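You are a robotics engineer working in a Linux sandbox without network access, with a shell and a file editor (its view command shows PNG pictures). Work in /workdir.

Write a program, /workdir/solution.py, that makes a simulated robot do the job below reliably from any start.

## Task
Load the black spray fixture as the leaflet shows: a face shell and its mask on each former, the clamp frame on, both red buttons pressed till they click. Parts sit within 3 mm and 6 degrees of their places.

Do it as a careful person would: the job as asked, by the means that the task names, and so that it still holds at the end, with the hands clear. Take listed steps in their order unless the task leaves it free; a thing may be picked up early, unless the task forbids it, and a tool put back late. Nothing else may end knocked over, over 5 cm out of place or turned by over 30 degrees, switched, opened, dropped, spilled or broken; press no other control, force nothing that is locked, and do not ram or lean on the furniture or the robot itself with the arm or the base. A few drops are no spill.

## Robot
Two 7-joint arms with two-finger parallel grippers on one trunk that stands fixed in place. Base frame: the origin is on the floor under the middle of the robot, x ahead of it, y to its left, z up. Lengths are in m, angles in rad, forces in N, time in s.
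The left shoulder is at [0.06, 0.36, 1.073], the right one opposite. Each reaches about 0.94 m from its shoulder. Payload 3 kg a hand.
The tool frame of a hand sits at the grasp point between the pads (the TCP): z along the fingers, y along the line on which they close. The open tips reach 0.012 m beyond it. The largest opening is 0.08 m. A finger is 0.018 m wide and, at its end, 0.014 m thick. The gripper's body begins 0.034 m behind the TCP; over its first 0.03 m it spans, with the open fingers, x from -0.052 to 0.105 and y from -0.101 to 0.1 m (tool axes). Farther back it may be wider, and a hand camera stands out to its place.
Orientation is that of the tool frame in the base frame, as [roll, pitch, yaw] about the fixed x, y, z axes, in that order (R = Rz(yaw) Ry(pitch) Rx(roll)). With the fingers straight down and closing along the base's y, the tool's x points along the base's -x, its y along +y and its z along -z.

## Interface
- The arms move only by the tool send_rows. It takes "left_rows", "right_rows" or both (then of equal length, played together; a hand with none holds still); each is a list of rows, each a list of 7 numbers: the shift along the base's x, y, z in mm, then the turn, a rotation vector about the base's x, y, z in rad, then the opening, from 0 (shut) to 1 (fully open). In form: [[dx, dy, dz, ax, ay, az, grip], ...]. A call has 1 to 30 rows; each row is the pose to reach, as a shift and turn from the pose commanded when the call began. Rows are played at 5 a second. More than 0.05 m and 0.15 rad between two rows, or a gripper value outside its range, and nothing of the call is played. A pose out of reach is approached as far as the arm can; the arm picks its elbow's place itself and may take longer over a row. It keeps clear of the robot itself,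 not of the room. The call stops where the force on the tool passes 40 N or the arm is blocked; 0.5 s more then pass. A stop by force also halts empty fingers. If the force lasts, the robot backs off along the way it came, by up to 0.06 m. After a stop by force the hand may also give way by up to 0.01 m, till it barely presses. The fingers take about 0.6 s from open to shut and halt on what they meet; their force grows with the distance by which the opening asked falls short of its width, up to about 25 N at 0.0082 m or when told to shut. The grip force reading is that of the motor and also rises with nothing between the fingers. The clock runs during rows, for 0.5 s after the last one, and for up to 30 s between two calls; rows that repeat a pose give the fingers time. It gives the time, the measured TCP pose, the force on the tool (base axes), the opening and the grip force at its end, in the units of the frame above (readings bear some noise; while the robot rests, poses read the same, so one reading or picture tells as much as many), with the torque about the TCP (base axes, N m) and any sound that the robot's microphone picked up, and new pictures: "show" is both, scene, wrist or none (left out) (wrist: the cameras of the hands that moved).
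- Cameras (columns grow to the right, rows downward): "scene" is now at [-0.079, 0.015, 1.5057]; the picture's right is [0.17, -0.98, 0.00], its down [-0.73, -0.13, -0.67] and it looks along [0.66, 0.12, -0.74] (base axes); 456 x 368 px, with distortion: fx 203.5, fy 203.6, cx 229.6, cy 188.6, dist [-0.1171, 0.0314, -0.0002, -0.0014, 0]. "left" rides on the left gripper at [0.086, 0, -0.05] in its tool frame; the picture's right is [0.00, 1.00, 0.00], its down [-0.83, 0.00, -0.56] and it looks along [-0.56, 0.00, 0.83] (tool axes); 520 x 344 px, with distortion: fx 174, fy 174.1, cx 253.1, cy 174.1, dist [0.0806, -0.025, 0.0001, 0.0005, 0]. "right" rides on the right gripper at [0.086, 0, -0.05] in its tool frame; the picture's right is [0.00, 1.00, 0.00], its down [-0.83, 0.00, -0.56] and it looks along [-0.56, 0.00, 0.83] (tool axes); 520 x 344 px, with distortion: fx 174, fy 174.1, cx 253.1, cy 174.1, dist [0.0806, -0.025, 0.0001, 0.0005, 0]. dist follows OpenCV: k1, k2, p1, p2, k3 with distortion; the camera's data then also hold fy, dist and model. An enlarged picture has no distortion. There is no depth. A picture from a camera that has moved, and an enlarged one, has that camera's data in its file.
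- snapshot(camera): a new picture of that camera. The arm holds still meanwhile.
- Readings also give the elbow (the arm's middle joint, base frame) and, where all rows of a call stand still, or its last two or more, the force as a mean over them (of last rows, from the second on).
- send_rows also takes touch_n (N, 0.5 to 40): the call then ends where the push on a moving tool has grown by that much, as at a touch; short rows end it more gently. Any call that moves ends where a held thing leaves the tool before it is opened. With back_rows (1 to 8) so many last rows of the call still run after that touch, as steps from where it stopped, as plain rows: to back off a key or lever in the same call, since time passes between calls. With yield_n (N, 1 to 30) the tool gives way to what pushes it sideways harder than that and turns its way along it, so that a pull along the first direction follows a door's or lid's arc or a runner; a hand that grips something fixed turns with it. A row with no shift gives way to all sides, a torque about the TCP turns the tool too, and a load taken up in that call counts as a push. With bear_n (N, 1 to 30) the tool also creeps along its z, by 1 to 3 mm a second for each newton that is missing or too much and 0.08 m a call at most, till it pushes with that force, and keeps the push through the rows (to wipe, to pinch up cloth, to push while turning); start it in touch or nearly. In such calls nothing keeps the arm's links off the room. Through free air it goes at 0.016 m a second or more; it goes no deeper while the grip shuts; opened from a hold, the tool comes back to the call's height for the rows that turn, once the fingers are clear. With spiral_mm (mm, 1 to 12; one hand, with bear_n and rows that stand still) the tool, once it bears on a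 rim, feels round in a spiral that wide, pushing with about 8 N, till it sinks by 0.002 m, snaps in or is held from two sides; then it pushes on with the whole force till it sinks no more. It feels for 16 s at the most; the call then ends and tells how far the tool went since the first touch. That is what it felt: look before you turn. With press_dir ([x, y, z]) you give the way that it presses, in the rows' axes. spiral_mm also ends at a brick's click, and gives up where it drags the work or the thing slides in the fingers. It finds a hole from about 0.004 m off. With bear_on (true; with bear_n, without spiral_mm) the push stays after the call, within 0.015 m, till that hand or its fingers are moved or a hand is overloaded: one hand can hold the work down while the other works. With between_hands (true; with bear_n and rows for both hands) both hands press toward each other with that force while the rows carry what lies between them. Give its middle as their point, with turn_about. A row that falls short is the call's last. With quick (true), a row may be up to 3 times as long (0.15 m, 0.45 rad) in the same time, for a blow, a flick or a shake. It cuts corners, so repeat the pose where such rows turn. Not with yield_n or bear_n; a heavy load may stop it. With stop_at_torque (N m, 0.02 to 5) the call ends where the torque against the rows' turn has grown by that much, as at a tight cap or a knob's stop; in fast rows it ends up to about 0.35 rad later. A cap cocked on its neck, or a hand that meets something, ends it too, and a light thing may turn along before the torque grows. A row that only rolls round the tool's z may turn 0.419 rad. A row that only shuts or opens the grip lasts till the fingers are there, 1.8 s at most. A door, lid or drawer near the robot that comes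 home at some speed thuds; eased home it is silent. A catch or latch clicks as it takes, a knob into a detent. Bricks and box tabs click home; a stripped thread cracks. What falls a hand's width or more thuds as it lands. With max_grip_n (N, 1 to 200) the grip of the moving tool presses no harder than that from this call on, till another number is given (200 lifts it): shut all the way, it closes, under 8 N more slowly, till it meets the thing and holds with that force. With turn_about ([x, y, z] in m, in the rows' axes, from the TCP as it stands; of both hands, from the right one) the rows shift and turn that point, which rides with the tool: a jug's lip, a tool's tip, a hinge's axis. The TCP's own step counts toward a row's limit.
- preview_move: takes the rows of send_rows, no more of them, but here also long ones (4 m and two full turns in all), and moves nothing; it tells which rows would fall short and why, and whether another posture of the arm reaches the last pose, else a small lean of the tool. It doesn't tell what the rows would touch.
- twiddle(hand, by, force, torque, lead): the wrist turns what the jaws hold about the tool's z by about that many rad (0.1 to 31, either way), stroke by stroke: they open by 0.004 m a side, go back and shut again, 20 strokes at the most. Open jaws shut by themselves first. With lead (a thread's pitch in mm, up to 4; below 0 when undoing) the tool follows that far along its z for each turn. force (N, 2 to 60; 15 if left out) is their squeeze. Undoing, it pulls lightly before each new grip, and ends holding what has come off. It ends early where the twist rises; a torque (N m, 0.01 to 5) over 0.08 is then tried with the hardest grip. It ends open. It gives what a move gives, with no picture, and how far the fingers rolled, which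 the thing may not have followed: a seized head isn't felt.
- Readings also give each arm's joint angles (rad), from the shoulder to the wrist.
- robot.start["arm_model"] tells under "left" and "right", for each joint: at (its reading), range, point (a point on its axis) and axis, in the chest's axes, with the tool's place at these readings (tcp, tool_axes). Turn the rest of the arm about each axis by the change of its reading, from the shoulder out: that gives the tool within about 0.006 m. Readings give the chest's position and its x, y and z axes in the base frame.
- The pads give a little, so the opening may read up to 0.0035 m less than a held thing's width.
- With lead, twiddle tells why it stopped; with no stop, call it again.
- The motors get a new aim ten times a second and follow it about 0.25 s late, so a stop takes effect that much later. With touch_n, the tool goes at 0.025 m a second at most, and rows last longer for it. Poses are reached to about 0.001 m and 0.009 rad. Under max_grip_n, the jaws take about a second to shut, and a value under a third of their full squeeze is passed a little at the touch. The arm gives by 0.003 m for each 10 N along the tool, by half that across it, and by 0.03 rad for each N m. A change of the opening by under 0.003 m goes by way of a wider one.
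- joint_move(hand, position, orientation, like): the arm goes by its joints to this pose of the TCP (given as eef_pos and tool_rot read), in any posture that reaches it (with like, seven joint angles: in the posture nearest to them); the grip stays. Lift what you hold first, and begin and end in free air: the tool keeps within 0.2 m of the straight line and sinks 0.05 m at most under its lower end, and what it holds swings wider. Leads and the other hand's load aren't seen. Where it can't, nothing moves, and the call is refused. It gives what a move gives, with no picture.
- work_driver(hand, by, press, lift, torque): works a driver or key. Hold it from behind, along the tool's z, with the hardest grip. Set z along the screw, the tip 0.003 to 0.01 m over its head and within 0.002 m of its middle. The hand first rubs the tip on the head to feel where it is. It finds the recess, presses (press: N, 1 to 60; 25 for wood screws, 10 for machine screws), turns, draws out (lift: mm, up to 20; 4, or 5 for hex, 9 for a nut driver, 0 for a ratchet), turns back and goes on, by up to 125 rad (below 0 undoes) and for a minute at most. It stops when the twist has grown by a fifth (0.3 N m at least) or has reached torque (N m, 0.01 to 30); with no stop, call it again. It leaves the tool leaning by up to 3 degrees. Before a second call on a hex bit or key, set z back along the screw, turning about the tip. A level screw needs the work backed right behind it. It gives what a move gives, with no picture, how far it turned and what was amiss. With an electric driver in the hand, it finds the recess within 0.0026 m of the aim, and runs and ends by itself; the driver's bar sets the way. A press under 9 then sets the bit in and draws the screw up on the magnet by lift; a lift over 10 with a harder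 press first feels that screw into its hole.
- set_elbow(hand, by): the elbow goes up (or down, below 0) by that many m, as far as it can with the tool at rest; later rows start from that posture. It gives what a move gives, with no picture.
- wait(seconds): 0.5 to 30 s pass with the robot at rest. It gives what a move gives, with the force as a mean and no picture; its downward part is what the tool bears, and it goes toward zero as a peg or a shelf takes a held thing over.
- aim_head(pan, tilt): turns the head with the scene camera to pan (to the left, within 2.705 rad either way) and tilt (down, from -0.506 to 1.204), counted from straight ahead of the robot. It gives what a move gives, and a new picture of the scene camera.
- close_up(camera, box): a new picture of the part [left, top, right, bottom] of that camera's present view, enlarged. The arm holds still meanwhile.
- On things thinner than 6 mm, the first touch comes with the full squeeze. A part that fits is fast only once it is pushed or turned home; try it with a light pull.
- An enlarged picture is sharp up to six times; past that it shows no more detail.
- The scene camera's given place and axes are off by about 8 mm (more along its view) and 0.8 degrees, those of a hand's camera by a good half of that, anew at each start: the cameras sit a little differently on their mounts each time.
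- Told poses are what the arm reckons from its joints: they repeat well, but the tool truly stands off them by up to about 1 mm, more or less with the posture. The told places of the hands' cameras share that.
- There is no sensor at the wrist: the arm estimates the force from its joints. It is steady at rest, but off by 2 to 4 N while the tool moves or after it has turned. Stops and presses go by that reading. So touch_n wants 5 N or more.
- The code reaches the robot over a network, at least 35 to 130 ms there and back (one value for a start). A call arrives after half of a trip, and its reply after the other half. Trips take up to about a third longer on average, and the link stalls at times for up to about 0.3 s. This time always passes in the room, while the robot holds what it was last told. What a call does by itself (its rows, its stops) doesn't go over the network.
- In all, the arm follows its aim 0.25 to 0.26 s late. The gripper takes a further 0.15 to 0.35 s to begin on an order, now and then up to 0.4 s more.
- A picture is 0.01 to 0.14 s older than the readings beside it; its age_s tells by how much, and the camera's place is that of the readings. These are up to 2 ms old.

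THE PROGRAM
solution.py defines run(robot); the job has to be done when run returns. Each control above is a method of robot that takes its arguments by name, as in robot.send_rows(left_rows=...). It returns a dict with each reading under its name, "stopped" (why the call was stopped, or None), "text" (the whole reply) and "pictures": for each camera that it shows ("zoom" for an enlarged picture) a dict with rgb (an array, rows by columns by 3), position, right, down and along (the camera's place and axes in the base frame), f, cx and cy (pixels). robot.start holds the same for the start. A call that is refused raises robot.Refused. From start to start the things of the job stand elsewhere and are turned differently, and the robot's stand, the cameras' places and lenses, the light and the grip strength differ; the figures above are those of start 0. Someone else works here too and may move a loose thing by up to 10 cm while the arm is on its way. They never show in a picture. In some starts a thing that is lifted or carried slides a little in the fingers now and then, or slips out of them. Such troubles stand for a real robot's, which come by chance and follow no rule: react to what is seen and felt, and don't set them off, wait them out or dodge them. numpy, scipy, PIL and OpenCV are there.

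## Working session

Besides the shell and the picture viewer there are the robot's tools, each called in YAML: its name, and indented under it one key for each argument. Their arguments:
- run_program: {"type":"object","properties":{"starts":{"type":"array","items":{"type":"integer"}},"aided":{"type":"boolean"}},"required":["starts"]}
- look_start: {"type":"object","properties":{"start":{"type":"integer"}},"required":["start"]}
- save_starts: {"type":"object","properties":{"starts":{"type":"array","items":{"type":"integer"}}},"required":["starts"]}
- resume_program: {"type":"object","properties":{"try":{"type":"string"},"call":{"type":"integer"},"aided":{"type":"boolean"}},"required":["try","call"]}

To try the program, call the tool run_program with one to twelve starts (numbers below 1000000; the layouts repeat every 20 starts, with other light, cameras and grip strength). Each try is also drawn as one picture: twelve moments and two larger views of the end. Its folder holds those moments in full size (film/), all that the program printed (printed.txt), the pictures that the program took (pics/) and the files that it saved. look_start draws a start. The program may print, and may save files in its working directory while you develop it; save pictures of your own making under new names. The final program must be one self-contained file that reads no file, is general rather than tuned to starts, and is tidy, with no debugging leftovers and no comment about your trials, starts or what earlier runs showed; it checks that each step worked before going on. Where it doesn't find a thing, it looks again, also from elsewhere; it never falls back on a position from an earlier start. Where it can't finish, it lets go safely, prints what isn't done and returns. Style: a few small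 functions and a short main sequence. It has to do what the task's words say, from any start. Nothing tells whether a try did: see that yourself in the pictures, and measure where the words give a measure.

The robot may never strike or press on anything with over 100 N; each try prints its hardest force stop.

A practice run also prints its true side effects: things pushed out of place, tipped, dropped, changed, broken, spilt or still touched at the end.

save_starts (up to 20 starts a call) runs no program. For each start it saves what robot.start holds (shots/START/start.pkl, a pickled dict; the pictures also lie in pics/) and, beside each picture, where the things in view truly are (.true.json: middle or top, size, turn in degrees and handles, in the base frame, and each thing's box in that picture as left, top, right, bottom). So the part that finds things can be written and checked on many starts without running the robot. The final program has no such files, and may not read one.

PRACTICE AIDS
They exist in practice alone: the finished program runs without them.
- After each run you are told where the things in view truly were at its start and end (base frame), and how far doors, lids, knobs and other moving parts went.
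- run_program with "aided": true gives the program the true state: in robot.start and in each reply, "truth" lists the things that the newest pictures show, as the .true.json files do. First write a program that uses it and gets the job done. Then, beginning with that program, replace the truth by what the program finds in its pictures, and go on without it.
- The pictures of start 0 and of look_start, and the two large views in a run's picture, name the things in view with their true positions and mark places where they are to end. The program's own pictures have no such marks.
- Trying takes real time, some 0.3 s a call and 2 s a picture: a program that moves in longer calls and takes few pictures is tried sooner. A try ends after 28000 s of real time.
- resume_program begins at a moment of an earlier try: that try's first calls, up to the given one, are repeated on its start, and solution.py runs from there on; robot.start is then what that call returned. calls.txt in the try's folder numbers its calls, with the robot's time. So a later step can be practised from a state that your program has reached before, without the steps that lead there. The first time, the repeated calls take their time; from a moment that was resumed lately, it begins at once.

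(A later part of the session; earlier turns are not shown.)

run_program:
  starts: [68,60,63,65,66,71,73,76]

```text
start 68: the program ran to its end; ended at 1015 s after 601 calls; force stops 0; side effects: none; picture: runs/037_start68/film.png
truly, at the start (base frame, m): white face shell middle [0.535, -0.157, 0.762], turned -82.0 degrees; brass eye mask middle [0.688, 0.364, 0.765], turned -75.0 degrees; white face shell middle [0.53, -0.224, 0.762], turned -109.0 degrees; brass eye mask middle [0.785, 0.472, 0.765], turned -80.0 degrees; white face shell middle [0.617, -0.163, 0.762], turned -102.0 degrees; steel mouth mask middle [0.641, 0.494, 0.763], turned -95.0 degrees; white face shell middle [0.612, -0.231, 0.762], turned -74.0 degrees; steel mouth mask middle [0.803, 0.39, 0.765], turned -76.0 degrees; blue clamp frame middle [0.726, 0.079, 0.769], turned -100.0 degrees; red clamp button middle [0.726, -0.252, 0.761], turned -138.0 degrees; red clamp button middle [0.405, -0.195, 0.761], turned -41.0 degrees; steel paint mask with 9 windows middle [0.4, 0.2, 0.76], turned -104.0 degrees; wooden rest middle [0.726, 0.079, 0.756], turned -100.0 degrees; tray of face shells middle [0.575, -0.194, 0.757], turned -94.0 degrees
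truly, at the end (base frame, m): white face shell middle [0.589, 0.134, 0.77], turned -90.0 degrees; brass eye mask middle [0.59, 0.202, 0.777], turned -90.0 degrees; white face shell middle [0.589, -0.002, 0.77], turned -89.0 degrees; brass eye mask middle [0.59, 0.134, 0.777], turned -90.0 degrees; white face shell middle [0.589, 0.066, 0.77], turned -91.0 degrees; steel mouth mask middle [0.59, -0.002, 0.777], turned -90.0 degrees; white face shell middle [0.589, 0.202, 0.77], turned -90.0 degrees; steel mouth mask middle [0.59, 0.066, 0.777], turned -90.0 degrees; blue clamp frame middle [0.59, 0.1, 0.788], turned 90.0 degrees; red clamp button middle [0.59, -0.052, 0.806], turned -140.0 degrees; red clamp button middle [0.59, 0.252, 0.806], turned -39.0 degrees; green start button of the right fume booth middle [0.508, 0.604, 0.898], slid to -0.0 (shut 0.0, open 0.004); fan speed knob of the right fume booth middle [0.505, 0.598, 0.82], turned to 0.0 degrees (shut 0.0, open 120.0); steel paint mask with 15 windows middle [0.41, 0.45, 0.761], turned -84.0 degrees; small red tray middle [0.368, 0.71, 0.764], turned -86.0 degrees
truly, parts that move: red stop button of the right fume booth slides from 0 (shut) to 4 (open) mm: -0 at the start, -0 to -0 on the way, -0 at the end; green start button of the right fume booth slides from 0 (shut) to 4 (open) mm: -0 at the start, -0 to -0 on the way, -0 at the end; fan speed knob of the right fume booth turns from 0 (shut) to 120 (open) degrees: 0 at the start, 0 to 0 on the way, 0 at the end
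Trouble: injected loss of sight
Trouble: a face shell is not where it was
Trouble: injected loss of sight
Trouble: injected drop
Trouble: injected drop
Trouble: injected drop
The fixture is loaded.

start 60: the program ran to its end; ended at 1253 s after 639 calls; force stops 0; side effects: none; picture: runs/037_start60/film.png
truly, at the start (base frame, m): white face shell middle [0.49, -0.153, 0.762], turned -82.0 degrees; brass eye mask middle [0.687, 0.347, 0.765], turned -100.0 degrees; white face shell middle [0.486, -0.221, 0.762], turned -109.0 degrees; brass eye mask middle [0.822, 0.443, 0.765], turned -94.0 degrees; white face shell middle [0.572, -0.158, 0.762], turned -102.0 degrees; steel mouth mask middle [0.69, 0.497, 0.763], turned 110.0 degrees; white face shell middle [0.592, -0.225, 0.762], turned 1.0 degrees; steel mouth mask middle [0.819, 0.359, 0.765], turned -90.0 degrees; blue clamp frame middle [0.711, 0.114, 0.769], turned -105.0 degrees; red clamp button middle [0.759, -0.191, 0.761], turned 125.0 degrees; red clamp button middle [0.721, -0.098, 0.761], turned -111.0 degrees; wooden rest middle [0.711, 0.114, 0.756], turned -105.0 degrees; tray of face shells middle [0.53, -0.19, 0.757], turned -94.0 degrees; masking leaflet middle [0.944, 0.053, 0.883], turned -86.0 degrees; steel paint mask with 9 windows middle [0.4, 0.2, 0.76], turned -104.0 degrees; tray of face masks middle [0.761, 0.403, 0.757], turned -92.0 degrees
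truly, at the end (base frame, m): white face shell middle [0.589, 0.134, 0.77], turned -90.0 degrees; brass eye mask middle [0.59, 0.134, 0.777], turned -90.0 degrees; white face shell middle [0.589, 0.202, 0.77], turned -90.0 degrees; brass eye mask middle [0.59, 0.202, 0.777], turned -90.0 degrees; white face shell middle [0.589, -0.002, 0.77], turned -89.0 degrees; steel mouth mask middle [0.59, -0.002, 0.777], turned -90.0 degrees; white face shell middle [0.589, 0.066, 0.77], turned -90.0 degrees; steel mouth mask middle [0.59, 0.066, 0.777], turned -90.0 degrees; blue clamp frame middle [0.59, 0.1, 0.788], turned 90.0 degrees; red clamp button middle [0.59, -0.052, 0.806], turned 134.0 degrees; red clamp button middle [0.59, 0.252, 0.808], turned -109.0 degrees; red stop button of the right fume booth middle [0.508, 0.598, 0.985], slid to -0.0 (shut 0.0, open 0.004); green start button of the right fume booth middle [0.508, 0.604, 0.898], slid to -0.0 (shut 0.0, open 0.004); steel paint mask with 15 windows middle [0.41, 0.45, 0.761], turned -84.0 degrees; fan speed knob of the right fume booth middle [0.505, 0.598, 0.82], turned to 0.0 degrees (shut 0.0, open 120.0); small red tray middle [0.368, 0.71, 0.764], turned -86.0 degrees
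truly, parts that move: red stop button of the right fume booth slides from 0 (shut) to 4 (open) mm: -0 at the start, -0 to -0 on the way, -0 at the end; green start button of the right fume booth slides from 0 (shut) to 4 (open) mm: -0 at the start, -0 to -0 on the way, -0 at the end; fan speed knob of the right fume booth turns from 0 (shut) to 120 (open) degrees: 0 at the start, 0 to 0 on the way, 0 at the end
Trouble: injected drop
Trouble: injected loss of sight
Trouble: injected drop
Trouble: the left arm was stopped (stopped in row 9 (left hand): the held thing left the tool; the commanded pose is now the measured one)
Trouble: injected loss of sight
Trouble: injected drop
The fixture is loaded.

start 63: the program ran to its end; ended at 2662 s after 1272 calls; force stops 0; side effects: none; picture: runs/037_start63/film.png
truly, at the start (base frame, m): white face shell middle [0.501, -0.147, 0.762], turned -15.0 degrees; brass eye mask middle [0.64, 0.377, 0.765], turned -74.0 degrees; white face shell middle [0.523, -0.219, 0.762], turned -108.0 degrees; brass eye mask middle [0.737, 0.484, 0.765], turned -79.0 degrees; white face shell middle [0.609, -0.156, 0.762], turned -101.0 degrees; steel mouth mask middle [0.622, 0.459, 0.765], turned -80.0 degrees; white face shell middle [0.605, -0.225, 0.762], turned -73.0 degrees; steel mouth mask middle [0.755, 0.402, 0.765], turned -75.0 degrees; blue clamp frame middle [0.727, 0.08, 0.769], turned -94.0 degrees; red clamp button middle [0.703, -0.226, 0.761], turned -143.0 degrees; red clamp button middle [0.754, -0.236, 0.761], turned 46.0 degrees; tray of face shells middle [0.567, -0.188, 0.757], turned -93.0 degrees; wooden rest middle [0.727, 0.08, 0.756], turned -94.0 degrees; masking leaflet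 middle [0.911, -0.051, 0.883], turned -85.0 degrees; steel paint mask with 9 windows middle [0.4, 0.2, 0.76], turned -104.0 degrees; tray of face masks middle [0.688, 0.43, 0.757], turned -77.0 degrees
truly, at the end (base frame, m): white face shell middle [0.589, -0.002, 0.77], turned -89.0 degrees; brass eye mask middle [0.59, 0.202, 0.777], turned -90.0 degrees; white face shell middle [0.589, 0.202, 0.77], turned -90.0 degrees; brass eye mask middle [0.59, 0.134, 0.777], turned -90.0 degrees; white face shell middle [0.589, 0.066, 0.77], turned -89.0 degrees; steel mouth mask middle [0.59, 0.066, 0.777], turned -90.0 degrees; white face shell middle [0.589, 0.134, 0.77], turned -90.0 degrees; steel mouth mask middle [0.59, -0.002, 0.777], turned -90.0 degrees; blue clamp frame middle [0.59, 0.1, 0.788], turned 90.0 degrees; red clamp button middle [0.59, 0.252, 0.808], turned -150.0 degrees; red clamp button middle [0.59, -0.052, 0.806], turned 41.0 degrees; red stop button of the right fume booth middle [0.508, 0.598, 0.985], slid to -0.0 (shut 0.0, open 0.004); green start button of the right fume booth middle [0.508, 0.604, 0.898], slid to -0.0 (shut 0.0, open 0.004); fan speed knob of the right fume booth middle [0.505, 0.598, 0.82], turned to 0.0 degrees (shut 0.0, open 120.0); steel paint mask with 15 windows middle [0.41, 0.45, 0.761], turned -84.0 degrees; small red tray middle [0.368, 0.71, 0.764], turned -86.0 degrees
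truly, parts that move: red stop button of the right fume booth slides from 0 (shut) to 4 (open) mm: -0 at the start, -0 to -0 on the way, -0 at the end; green start button of the right fume booth slides from 0 (shut) to 4 (open) mm: -0 at the start, -0 to -0 on the way, -0 at the end; fan speed knob of the right fume booth turns from 0 (shut) to 120 (open) degrees: 0 at the start, 0 to 0 on the way, 0 at the end
Trouble: injected loss of sight
Trouble: injected drop
Trouble: injected drop
Trouble: injected drop
Trouble: the left arm was stopped (stopped in row 16 (left hand): the held thing left the tool; the commanded pose is now the measured one)
Trouble: no steel mouth mask was found
Trouble: no steel mouth mask was found
Trouble: no steel mouth mask was found
Trouble: no steel mouth mask was found
Trouble: injected loss of sight
The fixture is loaded.

start 65: the program ran to its end; ended at 1011 s after 595 calls; force stops 0; side effects: none; picture: runs/037_start65/film.png
truly, at the start (base frame, m): white face shell middle [0.469, -0.164, 0.762], turned -68.0 degrees; brass eye mask middle [0.661, 0.368, 0.765], turned -91.0 degrees; white face shell middle [0.481, -0.23, 0.762], turned -95.0 degrees; brass eye mask middle [0.785, 0.442, 0.765], turned -96.0 degrees; white face shell middle [0.55, -0.149, 0.762], turned -88.0 degrees; steel mouth mask middle [0.667, 0.451, 0.765], turned -97.0 degrees; white face shell middle [0.562, -0.216, 0.762], turned -60.0 degrees; steel mouth mask middle [0.779, 0.359, 0.765], turned -92.0 degrees; blue clamp frame middle [0.724, 0.113, 0.769], turned -91.0 degrees; red clamp button middle [0.708, -0.145, 0.761], turned -96.0 degrees; red clamp button middle [0.705, -0.226, 0.761], turned 179.0 degrees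; steel paint mask with 9 windows middle [0.4, 0.2, 0.76], turned -104.0 degrees; tray of face shells middle [0.516, -0.189, 0.757], turned -80.0 degrees; wooden rest middle [0.724, 0.113, 0.756], turned -91.0 degrees
truly, at the end (base frame, m): white face shell middle [0.589, 0.066, 0.77], turned -90.0 degrees; brass eye mask middle [0.59, 0.202, 0.777], turned -90.0 degrees; white face shell middle [0.589, 0.134, 0.77], turned -90.0 degrees; brass eye mask middle [0.59, 0.134, 0.777], turned -90.0 degrees; white face shell middle [0.589, -0.002, 0.77], turned -91.0 degrees; steel mouth mask middle [0.59, -0.002, 0.777], turned -90.0 degrees; white face shell middle [0.589, 0.202, 0.77], turned -90.0 degrees; steel mouth mask middle [0.59, 0.066, 0.777], turned -90.0 degrees; blue clamp frame middle [0.59, 0.1, 0.788], turned -90.0 degrees; red clamp button middle [0.59, -0.052, 0.808], turned -117.0 degrees; red clamp button middle [0.59, 0.252, 0.806], turned 174.0 degrees; green start button of the right fume booth middle [0.508, 0.604, 0.898], slid to -0.0 (shut 0.0, open 0.004); steel paint mask with 15 windows middle [0.41, 0.45, 0.761], turned -84.0 degrees; fan speed knob of the right fume booth middle [0.505, 0.598, 0.82], turned to 0.0 degrees (shut 0.0, open 120.0); small red tray middle [0.368, 0.71, 0.764], turned -86.0 degrees
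truly, parts that move: red stop button of the right fume booth slides from 0 (shut) to 4 (open) mm: -0 at the start, -0 to -0 on the way, -0 at the end; green start button of the right fume booth slides from 0 (shut) to 4 (open) mm: -0 at the start, -0 to -0 on the way, -0 at the end; fan speed knob of the right fume booth turns from 0 (shut) to 120 (open) degrees: 0 at the start, 0 to 0 on the way, 0 at the end
Trouble: a face shell is not where it was
Trouble: injected loss of sight
Trouble: injected drop
Trouble: injected drop
Trouble: injected drop
Trouble: injected loss of sight
The fixture is loaded.

start 66: the program ran to its end; ended at 787 s after 485 calls; force stops 0; side effects: none; picture: runs/037_start66/film.png
truly, at the start (base frame, m): white face shell middle [0.505, -0.156, 0.762], turned -74.0 degrees; brass eye mask middle [0.597, 0.383, 0.765], turned -92.0 degrees; white face shell middle [0.509, -0.223, 0.762], turned -101.0 degrees; brass eye mask middle [0.721, 0.456, 0.765], turned -97.0 degrees; white face shell middle [0.586, -0.15, 0.762], turned -94.0 degrees; steel mouth mask middle [0.604, 0.466, 0.765], turned -98.0 degrees; white face shell middle [0.616, -0.226, 0.762], turned 104.0 degrees; steel mouth mask middle [0.714, 0.373, 0.765], turned -93.0 degrees; blue clamp frame middle [0.695, 0.1, 0.769], turned -90.0 degrees; red clamp button middle [0.71, -0.119, 0.761], turned 109.0 degrees; red clamp button middle [0.804, -0.179, 0.761], turned 179.0 degrees; steel paint mask with 9 windows middle [0.4, 0.2, 0.76], turned -104.0 degrees; wooden rest middle [0.695, 0.1, 0.756], turned -90.0 degrees; tray of face shells middle [0.549, -0.187, 0.757], turned -86.0 degrees; tray of face masks middle [0.659, 0.42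, 0.757], turned -95.0 degrees; masking leaflet middle [0.924, 0.068, 0.883], turned -92.0 degrees
truly, at the end (base frame, m): white face shell middle [0.589, 0.134, 0.77], turned -90.0 degrees; brass eye mask middle [0.59, 0.202, 0.777], turned -90.0 degrees; white face shell middle [0.589, 0.202, 0.77], turned -91.0 degrees; brass eye mask middle [0.59, 0.134, 0.777], turned -90.0 degrees; white face shell middle [0.589, 0.066, 0.77], turned -90.0 degrees; steel mouth mask middle [0.59, -0.002, 0.777], turned -90.0 degrees; white face shell middle [0.589, -0.002, 0.77], turned -91.0 degrees; steel mouth mask middle [0.59, 0.066, 0.777], turned -90.0 degrees; blue clamp frame middle [0.59, 0.1, 0.788], turned -90.0 degrees; red clamp button middle [0.59, 0.252, 0.808], turned 115.0 degrees; red clamp button middle [0.59, -0.052, 0.806], turned -171.0 degrees; red stop button of the right fume booth middle [0.508, 0.598, 0.985], slid to -0.0 (shut 0.0, open 0.004); green start button of the right fume booth middle [0.508, 0.604, 0.898], slid to -0.0 (shut 0.0, open 0.004); fan speed knob of the right fume booth middle [0.505, 0.598, 0.82], turned to 0.0 degrees (shut 0.0, open 120.0); steel paint mask with 15 windows middle [0.41, 0.45, 0.761], turned -84.0 degrees; small red tray middle [0.368, 0.71, 0.764], turned -86.0 degrees
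truly, parts that move: red stop button of the right fume booth slides from 0 (shut) to 4 (open) mm: -0 at the start, -0 to -0 on the way, -0 at the end; green start button of the right fume booth slides from 0 (shut) to 4 (open) mm: -0 at the start, -0 to -0 on the way, -0 at the end; fan speed knob of the right fume booth turns from 0 (shut) to 120 (open) degrees: 0 at the start, 0 to 0 on the way, 0 at the end
Trouble: injected loss of sight
Trouble: injected loss of sight
Trouble: the left arm was stopped (stopped in row 12 (left hand): the held thing left the tool; the commanded pose is now the measured one)
Trouble: injected drop
The fixture is loaded.

start 71: the program ran to its end; ended at 987 s after 598 calls; force stops 0; side effects: none; picture: runs/037_start71/film.png
truly, at the start (base frame, m): white face shell middle [0.507, -0.163, 0.762], turned -81.0 degrees; brass eye mask middle [0.607, 0.359, 0.765], turned -68.0 degrees; white face shell middle [0.495, -0.246, 0.762], turned 74.0 degrees; brass eye mask middle [0.691, 0.478, 0.765], turned -73.0 degrees; white face shell middle [0.589, -0.167, 0.762], turned -101.0 degrees; steel mouth mask middle [0.58, 0.439, 0.765], turned -74.0 degrees; white face shell middle [0.586, -0.235, 0.762], turned -73.0 degrees; steel mouth mask middle [0.719, 0.398, 0.765], turned -69.0 degrees; blue clamp frame middle [0.665, 0.092, 0.769], turned -98.0 degrees; red clamp button middle [0.36, -0.142, 0.761], turned -38.0 degrees; red clamp button middle [0.701, -0.223, 0.761], turned 137.0 degrees; wooden rest middle [0.665, 0.092, 0.756], turned -98.0 degrees; steel paint mask with 9 windows middle [0.35, 0.2, 0.76], turned -104.0 degrees; tray of face shells middle [0.547, -0.199, 0.757], turned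 -93.0 degrees; tray of face masks middle [0.649, 0.419, 0.757], turned -71.0 degrees; masking leaflet middle [0.885, 0.043, 0.883], turned -97.0 degrees
truly, at the end (base frame, m): white face shell middle [0.539, -0.002, 0.77], turned -90.0 degrees; brass eye mask middle [0.54, 0.202, 0.777], turned -90.0 degrees; white face shell middle [0.539, 0.202, 0.77], turned -90.0 degrees; brass eye mask middle [0.54, 0.134, 0.777], turned -90.0 degrees; white face shell middle [0.539, 0.066, 0.77], turned -89.0 degrees; steel mouth mask middle [0.54, 0.066, 0.777], turned -90.0 degrees; white face shell middle [0.539, 0.134, 0.77], turned -89.0 degrees; steel mouth mask middle [0.54, -0.002, 0.777], turned -90.0 degrees; blue clamp frame middle [0.54, 0.1, 0.788], turned 90.0 degrees; red clamp button middle [0.54, 0.252, 0.806], turned -41.0 degrees; red clamp button middle [0.54, -0.052, 0.806], turned 135.0 degrees; red stop button of the right fume booth middle [0.458, 0.598, 0.985], slid to -0.0 (shut 0.0, open 0.004); green start button of the right fume booth middle [0.458, 0.604, 0.898], slid to -0.0 (shut 0.0, open 0.004); fan speed knob of the right fume booth middle [0.455, 0.598, 0.82], turned to 0.0 degrees (shut 0.0, open 120.0); steel paint mask with 15 windows middle [0.36, 0.45, 0.761], turned -84.0 degrees; small red tray middle [0.318, 0.71, 0.764], turned -86.0 degrees
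truly, parts that move: red stop button of the right fume booth slides from 0 (shut) to 4 (open) mm: -0 at the start, -0 to -0 on the way, -0 at the end; green start button of the right fume booth slides from 0 (shut) to 4 (open) mm: -0 at the start, -0 to -0 on the way, -0 at the end; fan speed knob of the right fume booth turns from 0 (shut) to 120 (open) degrees: 0 at the start, 0 to 0 on the way, 0 at the end
Trouble: injected loss of sight
Trouble: the face shell did not go on
Trouble: injected loss of sight
The fixture is loaded.

start 73: the program ran to its end; ended at 993 s after 587 calls; force stops 0; side effects: none; picture: runs/037_start73/film.png
truly, at the start (base frame, m): white face shell middle [0.308, -0.158, 0.762], turned -84.0 degrees; brass eye mask middle [0.571, 0.36, 0.765], turned -66.0 degrees; white face shell middle [0.301, -0.225, 0.762], turned -111.0 degrees; brass eye mask middle [0.652, 0.48, 0.765], turned -71.0 degrees; white face shell middle [0.39, -0.166, 0.762], turned -104.0 degrees; steel mouth mask middle [0.541, 0.439, 0.765], turned -72.0 degrees; white face shell middle [0.383, -0.234, 0.762], turned -76.0 degrees; steel mouth mask middle [0.682, 0.402, 0.765], turned -67.0 degrees; blue clamp frame middle [0.597, 0.087, 0.769], turned -84.0 degrees; red clamp button middle [0.597, -0.177, 0.761], turned -115.0 degrees; red clamp button middle [0.648, -0.254, 0.761], turned -133.0 degrees; tray of face shells middle [0.347, -0.196, 0.757], turned -96.0 degrees; steel paint mask with 9 windows middle [0.3, 0.2, 0.76], turned -104.0 degrees; wooden rest middle [0.597, 0.087, 0.756], turned -84.0 degrees
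truly, at the end (base frame, m): white face shell middle [0.489, -0.002, 0.77], turned -90.0 degrees; brass eye mask middle [0.49, 0.202, 0.777], turned -90.0 degrees; white face shell middle [0.489, 0.202, 0.77], turned -90.0 degrees; brass eye mask middle [0.49, 0.134, 0.777], turned -90.0 degrees; white face shell middle [0.489, 0.066, 0.77], turned -90.0 degrees; steel mouth mask middle [0.49, 0.066, 0.777], turned -90.0 degrees; white face shell middle [0.489, 0.134, 0.77], turned -90.0 degrees; steel mouth mask middle [0.49, -0.002, 0.777], turned -90.0 degrees; blue clamp frame middle [0.49, 0.1, 0.788], turned -90.0 degrees; red clamp button middle [0.49, -0.052, 0.806], turned -121.0 degrees; red clamp button middle [0.49, 0.252, 0.808], turned -137.0 degrees; red stop button of the right fume booth middle [0.408, 0.598, 0.985], slid to -0.0 (shut 0.0, open 0.004); green start button of the right fume booth middle [0.408, 0.604, 0.898], slid to -0.0 (shut 0.0, open 0.004); fan speed knob of the right fume booth middle [0.405, 0.598, 0.82], turned to 0.0 degrees (shut 0.0, open 120.0); steel paint mask with 15 windows middle [0.31, 0.45, 0.761], turned -84.0 degrees; small red tray middle [0.268, 0.71, 0.764], turned -86.0 degrees
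truly, parts that move: red stop button of the right fume booth slides from 0 (shut) to 4 (open) mm: -0 at the start, -0 to -0 on the way, -0 at the end; green start button of the right fume booth slides from 0 (shut) to 4 (open) mm: -0 at the start, -0 to -0 on the way, -0 at the end; fan speed knob of the right fume booth turns from 0 (shut) to 120 (open) degrees: 0 at the start, 0 to 0 on the way, 0 at the end
Trouble: injected loss of sight
Trouble: injected loss of sight
Trouble: injected drop
Trouble: injected drop
Trouble: injected drop
The fixture is loaded.

start 76: the program ran to its end; ended at 1370 s after 708 calls; force stops 0; side effects: none; picture: runs/037_start76/film.png
truly, at the start (base frame, m): white face shell middle [0.398, -0.155, 0.762], turned -72.0 degrees; brass eye mask middle [0.538, 0.369, 0.765], turned -87.0 degrees; white face shell middle [0.405, -0.223, 0.762], turned -99.0 degrees; brass eye mask middle [0.656, 0.454, 0.765], turned -92.0 degrees; white face shell middle [0.48, -0.146, 0.762], turned -92.0 degrees; steel mouth mask middle [0.538, 0.453, 0.765], turned -93.0 degrees; white face shell middle [0.487, -0.215, 0.762], turned -64.0 degrees; steel mouth mask middle [0.656, 0.37, 0.765], turned -88.0 degrees; blue clamp frame middle [0.627, 0.089, 0.769], turned -88.0 degrees; red clamp button middle [0.665, -0.148, 0.761], turned 15.0 degrees; red clamp button middle [0.612, -0.189, 0.761], turned -180.0 degrees; wooden rest middle [0.627, 0.089, 0.756], turned -88.0 degrees; steel paint mask with 9 windows middle [0.3, 0.2, 0.76], turned -104.0 degrees; tray of face shells middle [0.443, -0.185, 0.757], turned -84.0 degrees; masking leaflet middle [0.81, -0.055, 0.883], turned -91.0 degrees
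truly, at the end (base frame, m): white face shell middle [0.489, 0.066, 0.77], turned -90.0 degrees; brass eye mask middle [0.49, 0.202, 0.777], turned -90.0 degrees; white face shell middle [0.49, 0.202, 0.77], turned -90.0 degrees; brass eye mask middle [0.49, 0.134, 0.777], turned -90.0 degrees; white face shell middle [0.489, -0.002, 0.77], turned -91.0 degrees; steel mouth mask middle [0.49, -0.002, 0.777], turned -90.0 degrees; white face shell middle [0.489, 0.134, 0.77], turned -90.0 degrees; steel mouth mask middle [0.49, 0.066, 0.777], turned -90.0 degrees; blue clamp frame middle [0.49, 0.1, 0.788], turned -90.0 degrees; red clamp button middle [0.49, 0.252, 0.808], turned 20.0 degrees; red clamp button middle [0.49, -0.052, 0.808], turned 174.0 degrees; red stop button of the right fume booth middle [0.408, 0.598, 0.985], slid to -0.0 (shut 0.0, open 0.004); green start button of the right fume booth middle [0.408, 0.604, 0.898], slid to -0.0 (shut 0.0, open 0.004); fan speed knob of the right fume booth middle [0.405, 0.598, 0.82], turned to 0.0 degrees (shut 0.0, open 120.0); steel paint mask with 15 windows middle [0.31, 0.45, 0.761], turned -84.0 degrees; small red tray middle [0.268, 0.71, 0.764], turned -86.0 degrees
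truly, parts that move: red stop button of the right fume booth slides from 0 (shut) to 4 (open) mm: -0 at the start, -0 to -0 on the way, -0 at the end; green start button of the right fume booth slides from 0 (shut) to 4 (open) mm: -0 at the start, -0 to -0 on the way, -0 at the end; fan speed knob of the right fume booth turns from 0 (shut) to 120 (open) degrees: 0 at the start, 0 to 0 on the way, 0 at the end
Trouble: injected drop
Trouble: injected loss of sight
Trouble: the left arm was stopped (stopped in row 18 (left hand): the held thing left the tool; the commanded pose is now the measured one)
Trouble: injected drop
Trouble: the left arm was stopped (stopped in row 8 (left hand): the held thing left the tool; the commanded pose is now the measured one)
Trouble: injected drop
Trouble: injected loss of sight
The fixture is loaded.
```

```bash
cd /workdir/dev; for s in 68 60 65 66 71 73 76; do echo "== $s"; grep -h "DROP\|Trouble: [tan]\|  place \|STAGE\|RELAY" ../runs/037_start$s/log.txt | awk '/STAGE/{printf "[s%s]",$3; next} /place NONE/{printf "x"; next} /  place /{print " FOUND",$5,$6,$7,$8,$9,$10,$11; next} /RELAY/{printf "relay "; next} {printf "%s: ", substr($0,6,50)}'; done; echo; echo == 63; sed -n '/held thing left/,$p' ../runs/037_start63/log.txt | grep "STOP\|  place \|STAGE\|RELAY\|grip" | awk '/STAGE/{printf "\n[s%s]",$3; next} /place NONE/{printf " %s%s(%s,%s,%s %s)",$2,$3,substr($6,2,4),substr($7,1,5),$11,$12; next} {print "\n" substr($0,1,170)}' | head -60
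```

```text
== 68
DROP none, blind face shell (0.5304 -0.2248 0.7546: [s0]xx[s1][s2] FOUND (0.5299 -0.2247 0.7544 y-19 t0.4) 0.78 0.88
Trouble: a face shell is not where it was: [s0] FOUND (0.5666 -0.1801 0.7546 y-13 t1.0) 0.82 0.89
DROP none, blind brass eye mask (0.7854 0.4713 0.7: [s0][s1][s2] FOUND (0.7856 0.4709 0.7541 y10 t0.5) 0.87 0.78
relay DROP clamp frame 4 30 (0.7091 0.0807 0.8271 y58 t0: [s0] FOUND (0.7236 0.0793 0.7619 y165 t0.4) 0.83 0.83
DROP clamp frame 11 16 (0.5891 0.0991 0.8268 y-90 : [s0] FOUND (0.6778 0.0886 0.7499 y0 t0.6) 0.86 0.86
DROP clamp frame 6 15 (0.6602 0.0934 0.8261 y-90 t: [s0] FOUND (0.6770 0.0916 0.7496 y-0 t0.7) 0.87 0.86
== 60
DROP face shell 22 38 (0.5648 0.0761 0.8406 y-27 t: [s0] FOUND (0.5742 0.0202 0.7669 y-2 t18.0) 0.97 0.94
relay DROP none, blind face shell (0.4304 0.0572 0.7526 : [s0] FOUND (0.4303 0.0586 0.7523 y1 t1.2) 0.97 0.90
DROP brass eye mask 11 30 (0.7099 0.3091 0.7996 y-: [s0]x FOUND (0.7499 0.3799 0.7637 y-8 t20.2) 0.86 0.82
Trouble: the left arm was stopped (stopped in row : [s0] FOUND (0.7513 0.3779 0.7633 y-2 t19.5) 0.85 0.81
DROP none, blind brass eye mask (0.7520 0.3779 0.7: [s0] FOUND (0.7512 0.3780 0.7632 y-2 t19.5) 0.86 0.83
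DROP steel mouth mask 33 47 (0.4999 0.1626 0.8148 : [s0] FOUND (0.4942 0.1668 0.7568 y-2 t5.9) 0.87 0.85
relay relay == 65
Trouble: a face shell is not where it was: [s0] FOUND (0.4813 -0.2208 0.7552 y25 t0.3) 0.88 0.85
DROP none, blind face shell (0.5503 -0.1490 0.7547: [s0][s1][s2] FOUND (0.5503 -0.1492 0.7547 y2 t1.1) 0.88 0.75
DROP brass eye mask 23 33 (0.6285 0.1756 0.8169 y-: [s0] FOUND (0.6323 0.2581 0.7539 y-57 t14.1) 0.87 0.84
relay DROP steel mouth mask 17 44 (0.5920 0.2546 0.8310 : [s0] FOUND (0.6554 0.2633 0.7573 y-4 t8.1) 0.83 0.80
DROP steel mouth mask 16 39 (0.6311 0.2253 0.8316 : [s0] FOUND (0.6434 0.3063 0.7503 y-5 t3.4) 0.73 0.82
relay DROP none, blind red button (0.7081 -0.1460 0.7505: [s0][s1][s2] FOUND (0.7078 -0.1456 0.7506 y-1 t0.1) 0.91 0.91
== 66
DROP none, blind face shell (0.6156 -0.2266 0.7543: [s0][s1] FOUND (0.6164 -0.2264 0.7544 y-166 t0.4) 0.83 0.81
DROP none, blind face shell (0.6172 -0.2260 0.7543: [s0][s1] FOUND (0.6164 -0.2264 0.7542 y-166 t0.9) 0.83 0.87
Trouble: the left arm was stopped (stopped in row : [s0] FOUND (0.5957 0.3459 0.7542 y-3 t0.6) 0.85 0.82
DROP brass eye mask 17 18 (0.5901 0.2208 0.8187 y-: [s0] FOUND (0.5908 0.2019 0.7662 y0 t0.5) 0.82 0.83
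relay == 71
DROP none, blind face shell (0.5070 -0.1629 0.7537: [s0]xxxx[s1][s2] FOUND (0.5060 -0.1631 0.7722 y-90 t176.5) 0.67 0.81
relay Trouble: the face shell did not go on: [s0] FOUND (0.3542 0.0393 0.7694 y132 t178.5) 0.91 0.87
relay DROP none, blind brass eye mask (0.6904 0.4769 0.7: [s0]xxxx[s1] FOUND (0.6910 0.4769 0.7529 y17 t0.2) 0.87 0.76
== 73
DROP none, blind face shell (0.3841 -0.2328 0.7538: [s0]xx[s1][s2] FOUND (0.3849 -0.2334 0.7535 y14 t0.9) 0.86 0.86
DROP none, blind face shell (0.3088 -0.1572 0.7535: [s0]xxxx[s1][s2] FOUND (0.3104 -0.1575 0.7536 y6 t3.1) 0.89 0.88
DROP steel mouth mask 17 37 (0.5830 0.2195 0.8147 : [s0] FOUND (0.6107 0.2484 0.7656 y17 t22.2) 0.79 0.75
DROP steel mouth mask 18 25 (0.5034 0.0035 0.8158 : [s0] FOUND (0.5301 0.0791 0.7783 y6 t3.5) 0.84 0.74
DROP steel mouth mask 7 12 (0.4891 0.0174 0.8157 y: [s0]xxx FOUND (0.5093 0.0511 0.7767 y3 t29.4) 0.68 0.71
== 76
DROP face shell 21 25 (0.4964 0.0643 0.8074 y21 t0: [s0] FOUND (0.4810 0.0391 0.7678 y-7 t16.7) 0.96 0.97
relay DROP none, blind face shell (0.4815 0.0375 0.7675 : [s0] FOUND (0.4811 0.0393 0.7675 y-7 t16.6) 0.96 0.95
relay Trouble: the left arm was stopped (stopped in row : [s0]xxxx[s1]xxx[s2]xxxx[s3] FOUND (0.4888 -0.0543 0.7815 y-8 t69.7) 0.96 0.89
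relay DROP brass eye mask 13 33 (0.5755 0.3200 0.7973 y8: [s0] FOUND (0.5761 0.3481 0.7635 y-29 t20.4) 0.80 0.88
Trouble: the left arm was stopped (stopped in row : [s0] FOUND (0.5330 0.4373 0.7538 y-5 t0.3) 0.83 0.81
DROP steel mouth mask 24 29 (0.4902 0.0853 0.8163 : [s0] FOUND (0.5124 0.1223 0.7776 y4 t30.0) 0.73 0.80
DROP none, blind steel mouth mask (0.5124 0.1221 0: [s0] FOUND (0.5123 0.1222 0.7776 y4 t30.0) 0.73 0.82

== 63

1431    move left STOP stopped in row 16 (left hand): the held thing left the tool; the commanded pose is now the measured one miss [47.2 -26.3 -0.6|2.1 0.0 1.9] F [ 0.7 

[s0] [139,140](0.76,0.166,0.23 0.13) [141,142](0.72,0.130,0.15 0.17) [143,144](0.66,0.154,0.06 0.11) [145,146](0.70,0.178,0.12 0.04)
[s1] [147,148](0.67,0.242,0.06 0.05) [149,150](0.71,0.382,0.07 0.01)
[s2] [157,158](0.39,0.184,0.18 0.20) [159,160](0.63,0.153,-0.00 0.07) [161,162](0.37,0.188,0.22 0.21) [163,164](0.40,0.433,0.18 0.26)
[s3] [171,172](0.72,0.077,0.21 0.17) [173,174](0.77,0.066,0.26 0.29) [175,176](0.77,0.116,0.25 0.12) [177,178](0.73,0.096,0.25 0.23)
[s4] [185,186](0.56,0.179,0.33 0.29) [187,188](0.84,-0.01,0.18 0.10) [189,190](0.39,0.406,0.36 0.24) [191,192](0.53,-0.04,0.15 0.17)
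[s5] [199,200](0.40,0.403,0.13 0.22) [201,202](0.85,-0.25,0.06 0.12) [203,204](0.85,-0.25,0.14 0.21) [205,206](0.54,-0.25,0.02 0.39)
2314 grip steel mouth mask left grasp [0.0 -19.5 19.0|0.0 0.0 90.0] at (0.6217 0.4582 0.7540 y9 t0.2)

[s0]
[s1] [224,225](0.58,0.433,0.04 0.15) [226,227](0.67,0.243,0.06 0.05) [228,229](0.71,0.382,0.06 0.01)
[s2] [236,237](0.58,-0.05,0.34 0.35) [238,239](0.42,0.410,0.18 0.10) [240,241](0.41,0.463,0.12 0.15) [242,243](0.85,-0.18,0.18 0.14)
[s3] [250,251](0.59,0.065,0.18 0.24) [252,253](0.73,0.110,0.22 0.17) [254,255](0.73,0.020,0.24 0.15) [256,257](0.73,0.056,0.27 0.15)
[s4] [264,265](0.65,0.154,0.21 0.19) [266,267](0.72,-0.02,0.20 0.29) [268,269](0.43,0.412,0.29 0.12) [270,271](0.85,0.084,0.11 0.20)
[s5] [278,279](0.59,0.066,0.32 0.31) [280,281](0.55,-0.04,0.20 0.24) [282,283](0.55,-0.11,0.20 0.18) [284,285](0.57,-0.10,0.12 0.19)
[s0] [297,298](0.26,0.420,0.02 0.13) [299,300](0.30,0.527,-0.01 0.00) [301,302](0.27,0.507,0.02 0.16) [303,304](0.26,0.376,0.01 0.11)
[s1] [305,306](0.58,0.433,0.05 0.14) [307,308](0.67,0.243,0.08 0.03) [309,310](0.71,0.382,0.07 0.02)
[s2] [317,318](0.55,0.107,0.14 0.22) [319,320](0.72,-0.02,0.04 0.16) [321,322](0.40,0.406,0.19 0.17) [323,324](0.39,0.457,0.18 0.23)
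[s3] [331,332](0.72,0.014,0.18 0.08) [333,334](0.66,0.038,0.11 0.03) [335,336](0.72,0.179,0.20 0.21) [337,338](0.75,0.146,0.23 0.18)
[s4] [345,346](0.59,0.066,0.59 0.53) [347,348](0.39,0.184,0.18 0.20) [349,350](0.42,0.483,0.15 0.22) [351,352](0.72,-0.05,0.11 0.21)
[s5] [359,360](0.84,-0.17,0.08 -0.06) [361,362](0.38,0.160,0.04 0.09) [363,364](0.41,0.177,0.10 0.17) [365,366](0.60,-0.12,0.19 0.16)
[s0] [378,379](0.26,0.522,0.09 0.00) [380,381](0.30,0.447,-0.01 0.07) [382,383](0.31,0.477,0.04 0.04) [384,385](0.32,0.475,0.12 0.02)
[s1] [386,387](0.58,0.433,0.05 0.14) [388,389](0.67,0.243,0.08 0.04) [390,391](0.71,0.382,0.07 0.02)
[s2] [398,399](0.54,0.174,0.13 0.15) [400,401](0.88,-0.21,0.12 0.15) [402,403](0.74,0.192,0.08 0.18) [404,405](0.83,0.078,0.13 0.08)
[s3] [412,413](0.73,0.040,0.19 0.19) [414,415](0.58,-0.05,0.27 0.47) [416,417](0.69,-0.01,0.04 0.15) [418,419](0.76,0.023,0.12 0.16)
[s4] [426,427](0.54,0.106,0.06 0.17) [428,429](0.41,0.181,0.07 0.20) [430,431](0.38,0.459,0.19 0.20) [432,433](0.38,0.217,0.27 0.18)
[s5] [440,441](0.58,-0.28,0.10 0.33) [442,443](0.87,0.108,0.04 0.14) [444,445](0.86,0.467,0.08 -0.09) [446,447](0.89,0.164,0.10 -0.02)
[s0] [459,460](0.27,0.436,0.07 0.18) [461,462](0.30,0.477,-0.02 0.13) [463,464](0.27,0.428,0.01 0.09) [465,466](0.28,0.525,0.12 0.00)
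[s1] [467,468](0.58,0.433,0.05 0.14) [469,470](0.67,0.243,0.09 0.03) [471,472](0.71,0.382,0.08 0.02)
[s2] [479,480](0.60,0.233,0.10 -0.01) [481,482](0.57,-0.31,0.05 0.05) [483,484](0.42,0.491,0.11 0.18) [485,486](0.83,0.109,0.17 0.25)
[s3] [493,494](0.77,0.090,0.23 0.23) [495,496](0.74,-0.04,0.09 0.09)
4373 [497, 498]   place  (0.6498 0.1515 0.7657 y69 t28.6) 0.81 0.85 middle [654.87 153.1  775.31] 23 s

4405 grip steel mouth mask left grasp [0.0 19.5 23.0|-0.0 -0.0 -90.0] at (0.6493 0.1515 0.7660 y69 t28.4)

[s0]
[s1]
4512 [518, 519]   place  (0.7276 0.0792 0.7615 y175 t0.6) 0.85 0.83 middle [727.71  79.22 768.5 ] 10 s

4541 grip clamp frame left grasp [26.8 0.0 15.0|-0.0 -0.0 -90.0] at (0.7282 0.0793 0.7611 y175 t0.5)

4602 RELAY

4614 grip red button right grasp [0.0 0.0 18.0|0.0 0.0 0.0] at (0.7029 -0.2264 0.7499 y5 t0.0)

4638    move right STOP stopped in row 12 (right hand): touch miss [0.5 -0.4 6.6|0.1 0.2 0.0] F [ 1.3  2.3 -1.7] w23.0 

4653 grip red button left grasp [0.0 0.0 18.0|0.0 0.0 0.0] at (0.3996 0.0395 0.7529 y1 t0.1)

4688    move left STOP stopped in row 12 (left hand): touch miss [0.1 -0.2 13.6|-0.0 0.1 -0.0] F [ 0.5 -0.6 -0.5] w0.0 ['heard: snap']

4709 grip red button right grasp [0.0 0.0 18.0|0.0 0.0 0.0] at (0.7536 -0.2365 0.7499 y5 t0.0)

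4742    move right STOP stopped in row 14 (right hand): touch miss [0.9 0.1 12.1|0.2 0.2 -0.0] F [-3.  -1.   0.6] w0.0 ['heard: snap']
```

```bash
cd /workdir/dev; grep -B32 -A12 "did not go on" ../runs/037_start71/log.txt | cut -c1-185 | grep -v "spot tray\|spot .* mask\|spot red\|spot clamp"
```

```text
 534   before lower [-0.1 -0.1 12.1|-0.0 0.0 -0.2]
 537   lower True [0.1 0.0 0.4|-0.1 -0.1 0.3] F [-1.2 -2.   5. ]
 543 [66] spot face shell (0.5387 0.0662 0.7619 y1 t0.3) d[-0.1 0.4 0.3|0.0 -0.3 0.8] m0.95
 557 INSPECT [67] face  0.94 face  0.90 face  0.90
 557 LOAD 5 face shell -102 clock 313.5
 557 RELAY
 572 [68] spot face shell (0.5072 -0.1631 0.7705 y-165 t180.0) d[0.8 -0.3 1.7|-2.3 -2.6 -0.4] m0.65
 577 [69] spot face shell (0.5068 -0.1621 0.7706 y165 t180.0) d[-0.3 -1.1 -0.1|0.0 -0.0 0.2] m0.52
 577 grip face shell left grasp [-1.0 -0.0 1.0|127.3 127.3 -0.0] at (0.5068 -0.1621 0.7706 y165 t180.0)
 583   width 49.2 clock 331.6
 610 [70, 71]   handover fit [0.2 0.5 3.3|3.1 -1.3 1.5] 0.57 [0.39, 0.55]
 610 grip face shell right grasp [6.4 -2.0 16.0|0.0 0.0 21.2] at (0.4515 -0.0017 0.9589 y-57 t90.8)
 617   width 42.2 clock 352.3
 653    move right STOP stopped in row 10 (right hand): touch miss [0.4 -0.4 7.2|-0.2 0.0 -0.1] F [0.9 0.7 0.8] w42.2 
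 660 [72] spot face shell (0.3524 0.0398 0.7526 y-29 t0.1) d[3.0 1.2 0.1|0.1 -0.1 -7.2] m0.82
 660 grip face shell right grasp [6.4 -2.0 16.0|0.0 0.0 21.2] at (0.3524 0.0398 0.7526 y-29 t0.1)
 666   width 42.9 clock 385.0
 677 [73]   meas shift [-2.1 -0.6 0.8|-0.0 2.1 0.1] part-goal [-1.8 -1.9 17.7|-0.7 1.6 0.1] m 0.81/0.70
 680 [74]   meas shift [-0.7 -0.1 1.3|-0.1 -0.5 0.3] part-goal [-0.7 -0.5 18.6|0.2 0.0 0.4] m 0.80/0.71
 682   before lower [-0.6 0.1 12.3|-0.0 -0.2 -0.1]
 685    move right STOP stopped in row 5 (right hand): touch miss [0.5 0.4 7.0|-0.2 -0.2 -0.1] F [ 0.8 -1.2 -1. ] w42.6 
 685   lower False [0.2 0.4 12.0|-0.2 -0.2 -0.1] F [ 0.8 -1.2 -1. ]
 689 [75]   meas shift [-1.2 0.6 0.5|0.1 2.3 1.5] part-goal [-1.5 0.1 17.3|-1.0 1.9 1.4] m 0.84/0.72
 693 [76]   meas shift [0.0 0.3 0.3|0.1 0.5 0.7] part-goal [-1.1 -1.2 18.1|0.0 1.0 1.1] m 0.86/0.74
 695   before lower [0.2 0.4 13.6|0.2 -0.0 -0.1]
 697    move right STOP stopped in row 6 (right hand): touch miss [1.3 -0.1 7.6|0.1 -0.2 -0.2] F [0.7 0.8 0.8] w42.6 
 697   lower False [0.8 0.2 12.6|0.2 -0.2 -0.2] F [0.7 0.8 0.8]
 700 [77]   meas shift [-0.1 -0.0 0.0|0.1 2.8 -0.2] part-goal [-1.1 0.2 17.2|-1.1 2.4 -0.4] m 0.87/0.75
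 704   before lower [0.0 0.0 13.5|-0.0 0.2 0.0]
 707    move right STOP stopped in row 5 (right hand): touch miss [1.8 -1.1 7.2|-0.1 -0.2 -0.0] F [-0.8 -1.7  2. ] w42.6 
 707   lower False [1.2 -0.8 12.3|-0.1 -0.2 -0.1] F [-0.8 -1.7  2. ]
 710 [78]   meas shift [0.1 0.4 0.2|-0.0 3.7 -0.3] part-goal [-0.6 0.5 17.1|-1.1 3.3 -0.3] m 0.86/0.72
 712 Trouble: the face shell did not go on
 712 LETGO clock 406.3 ['(0.3287 0.4794 1.1230 y-0 t0.0)', '(0.5488 -0.0037 0.7927 y19 t11.0)']
 725    move right STOP stopped in row 10 (right hand): touch miss [1.9 -0.0 8.1|-0.2 0.1 -0.0] F [-1.3  1.2 -1. ] w42.2 
 793 HUNT face shell head
```

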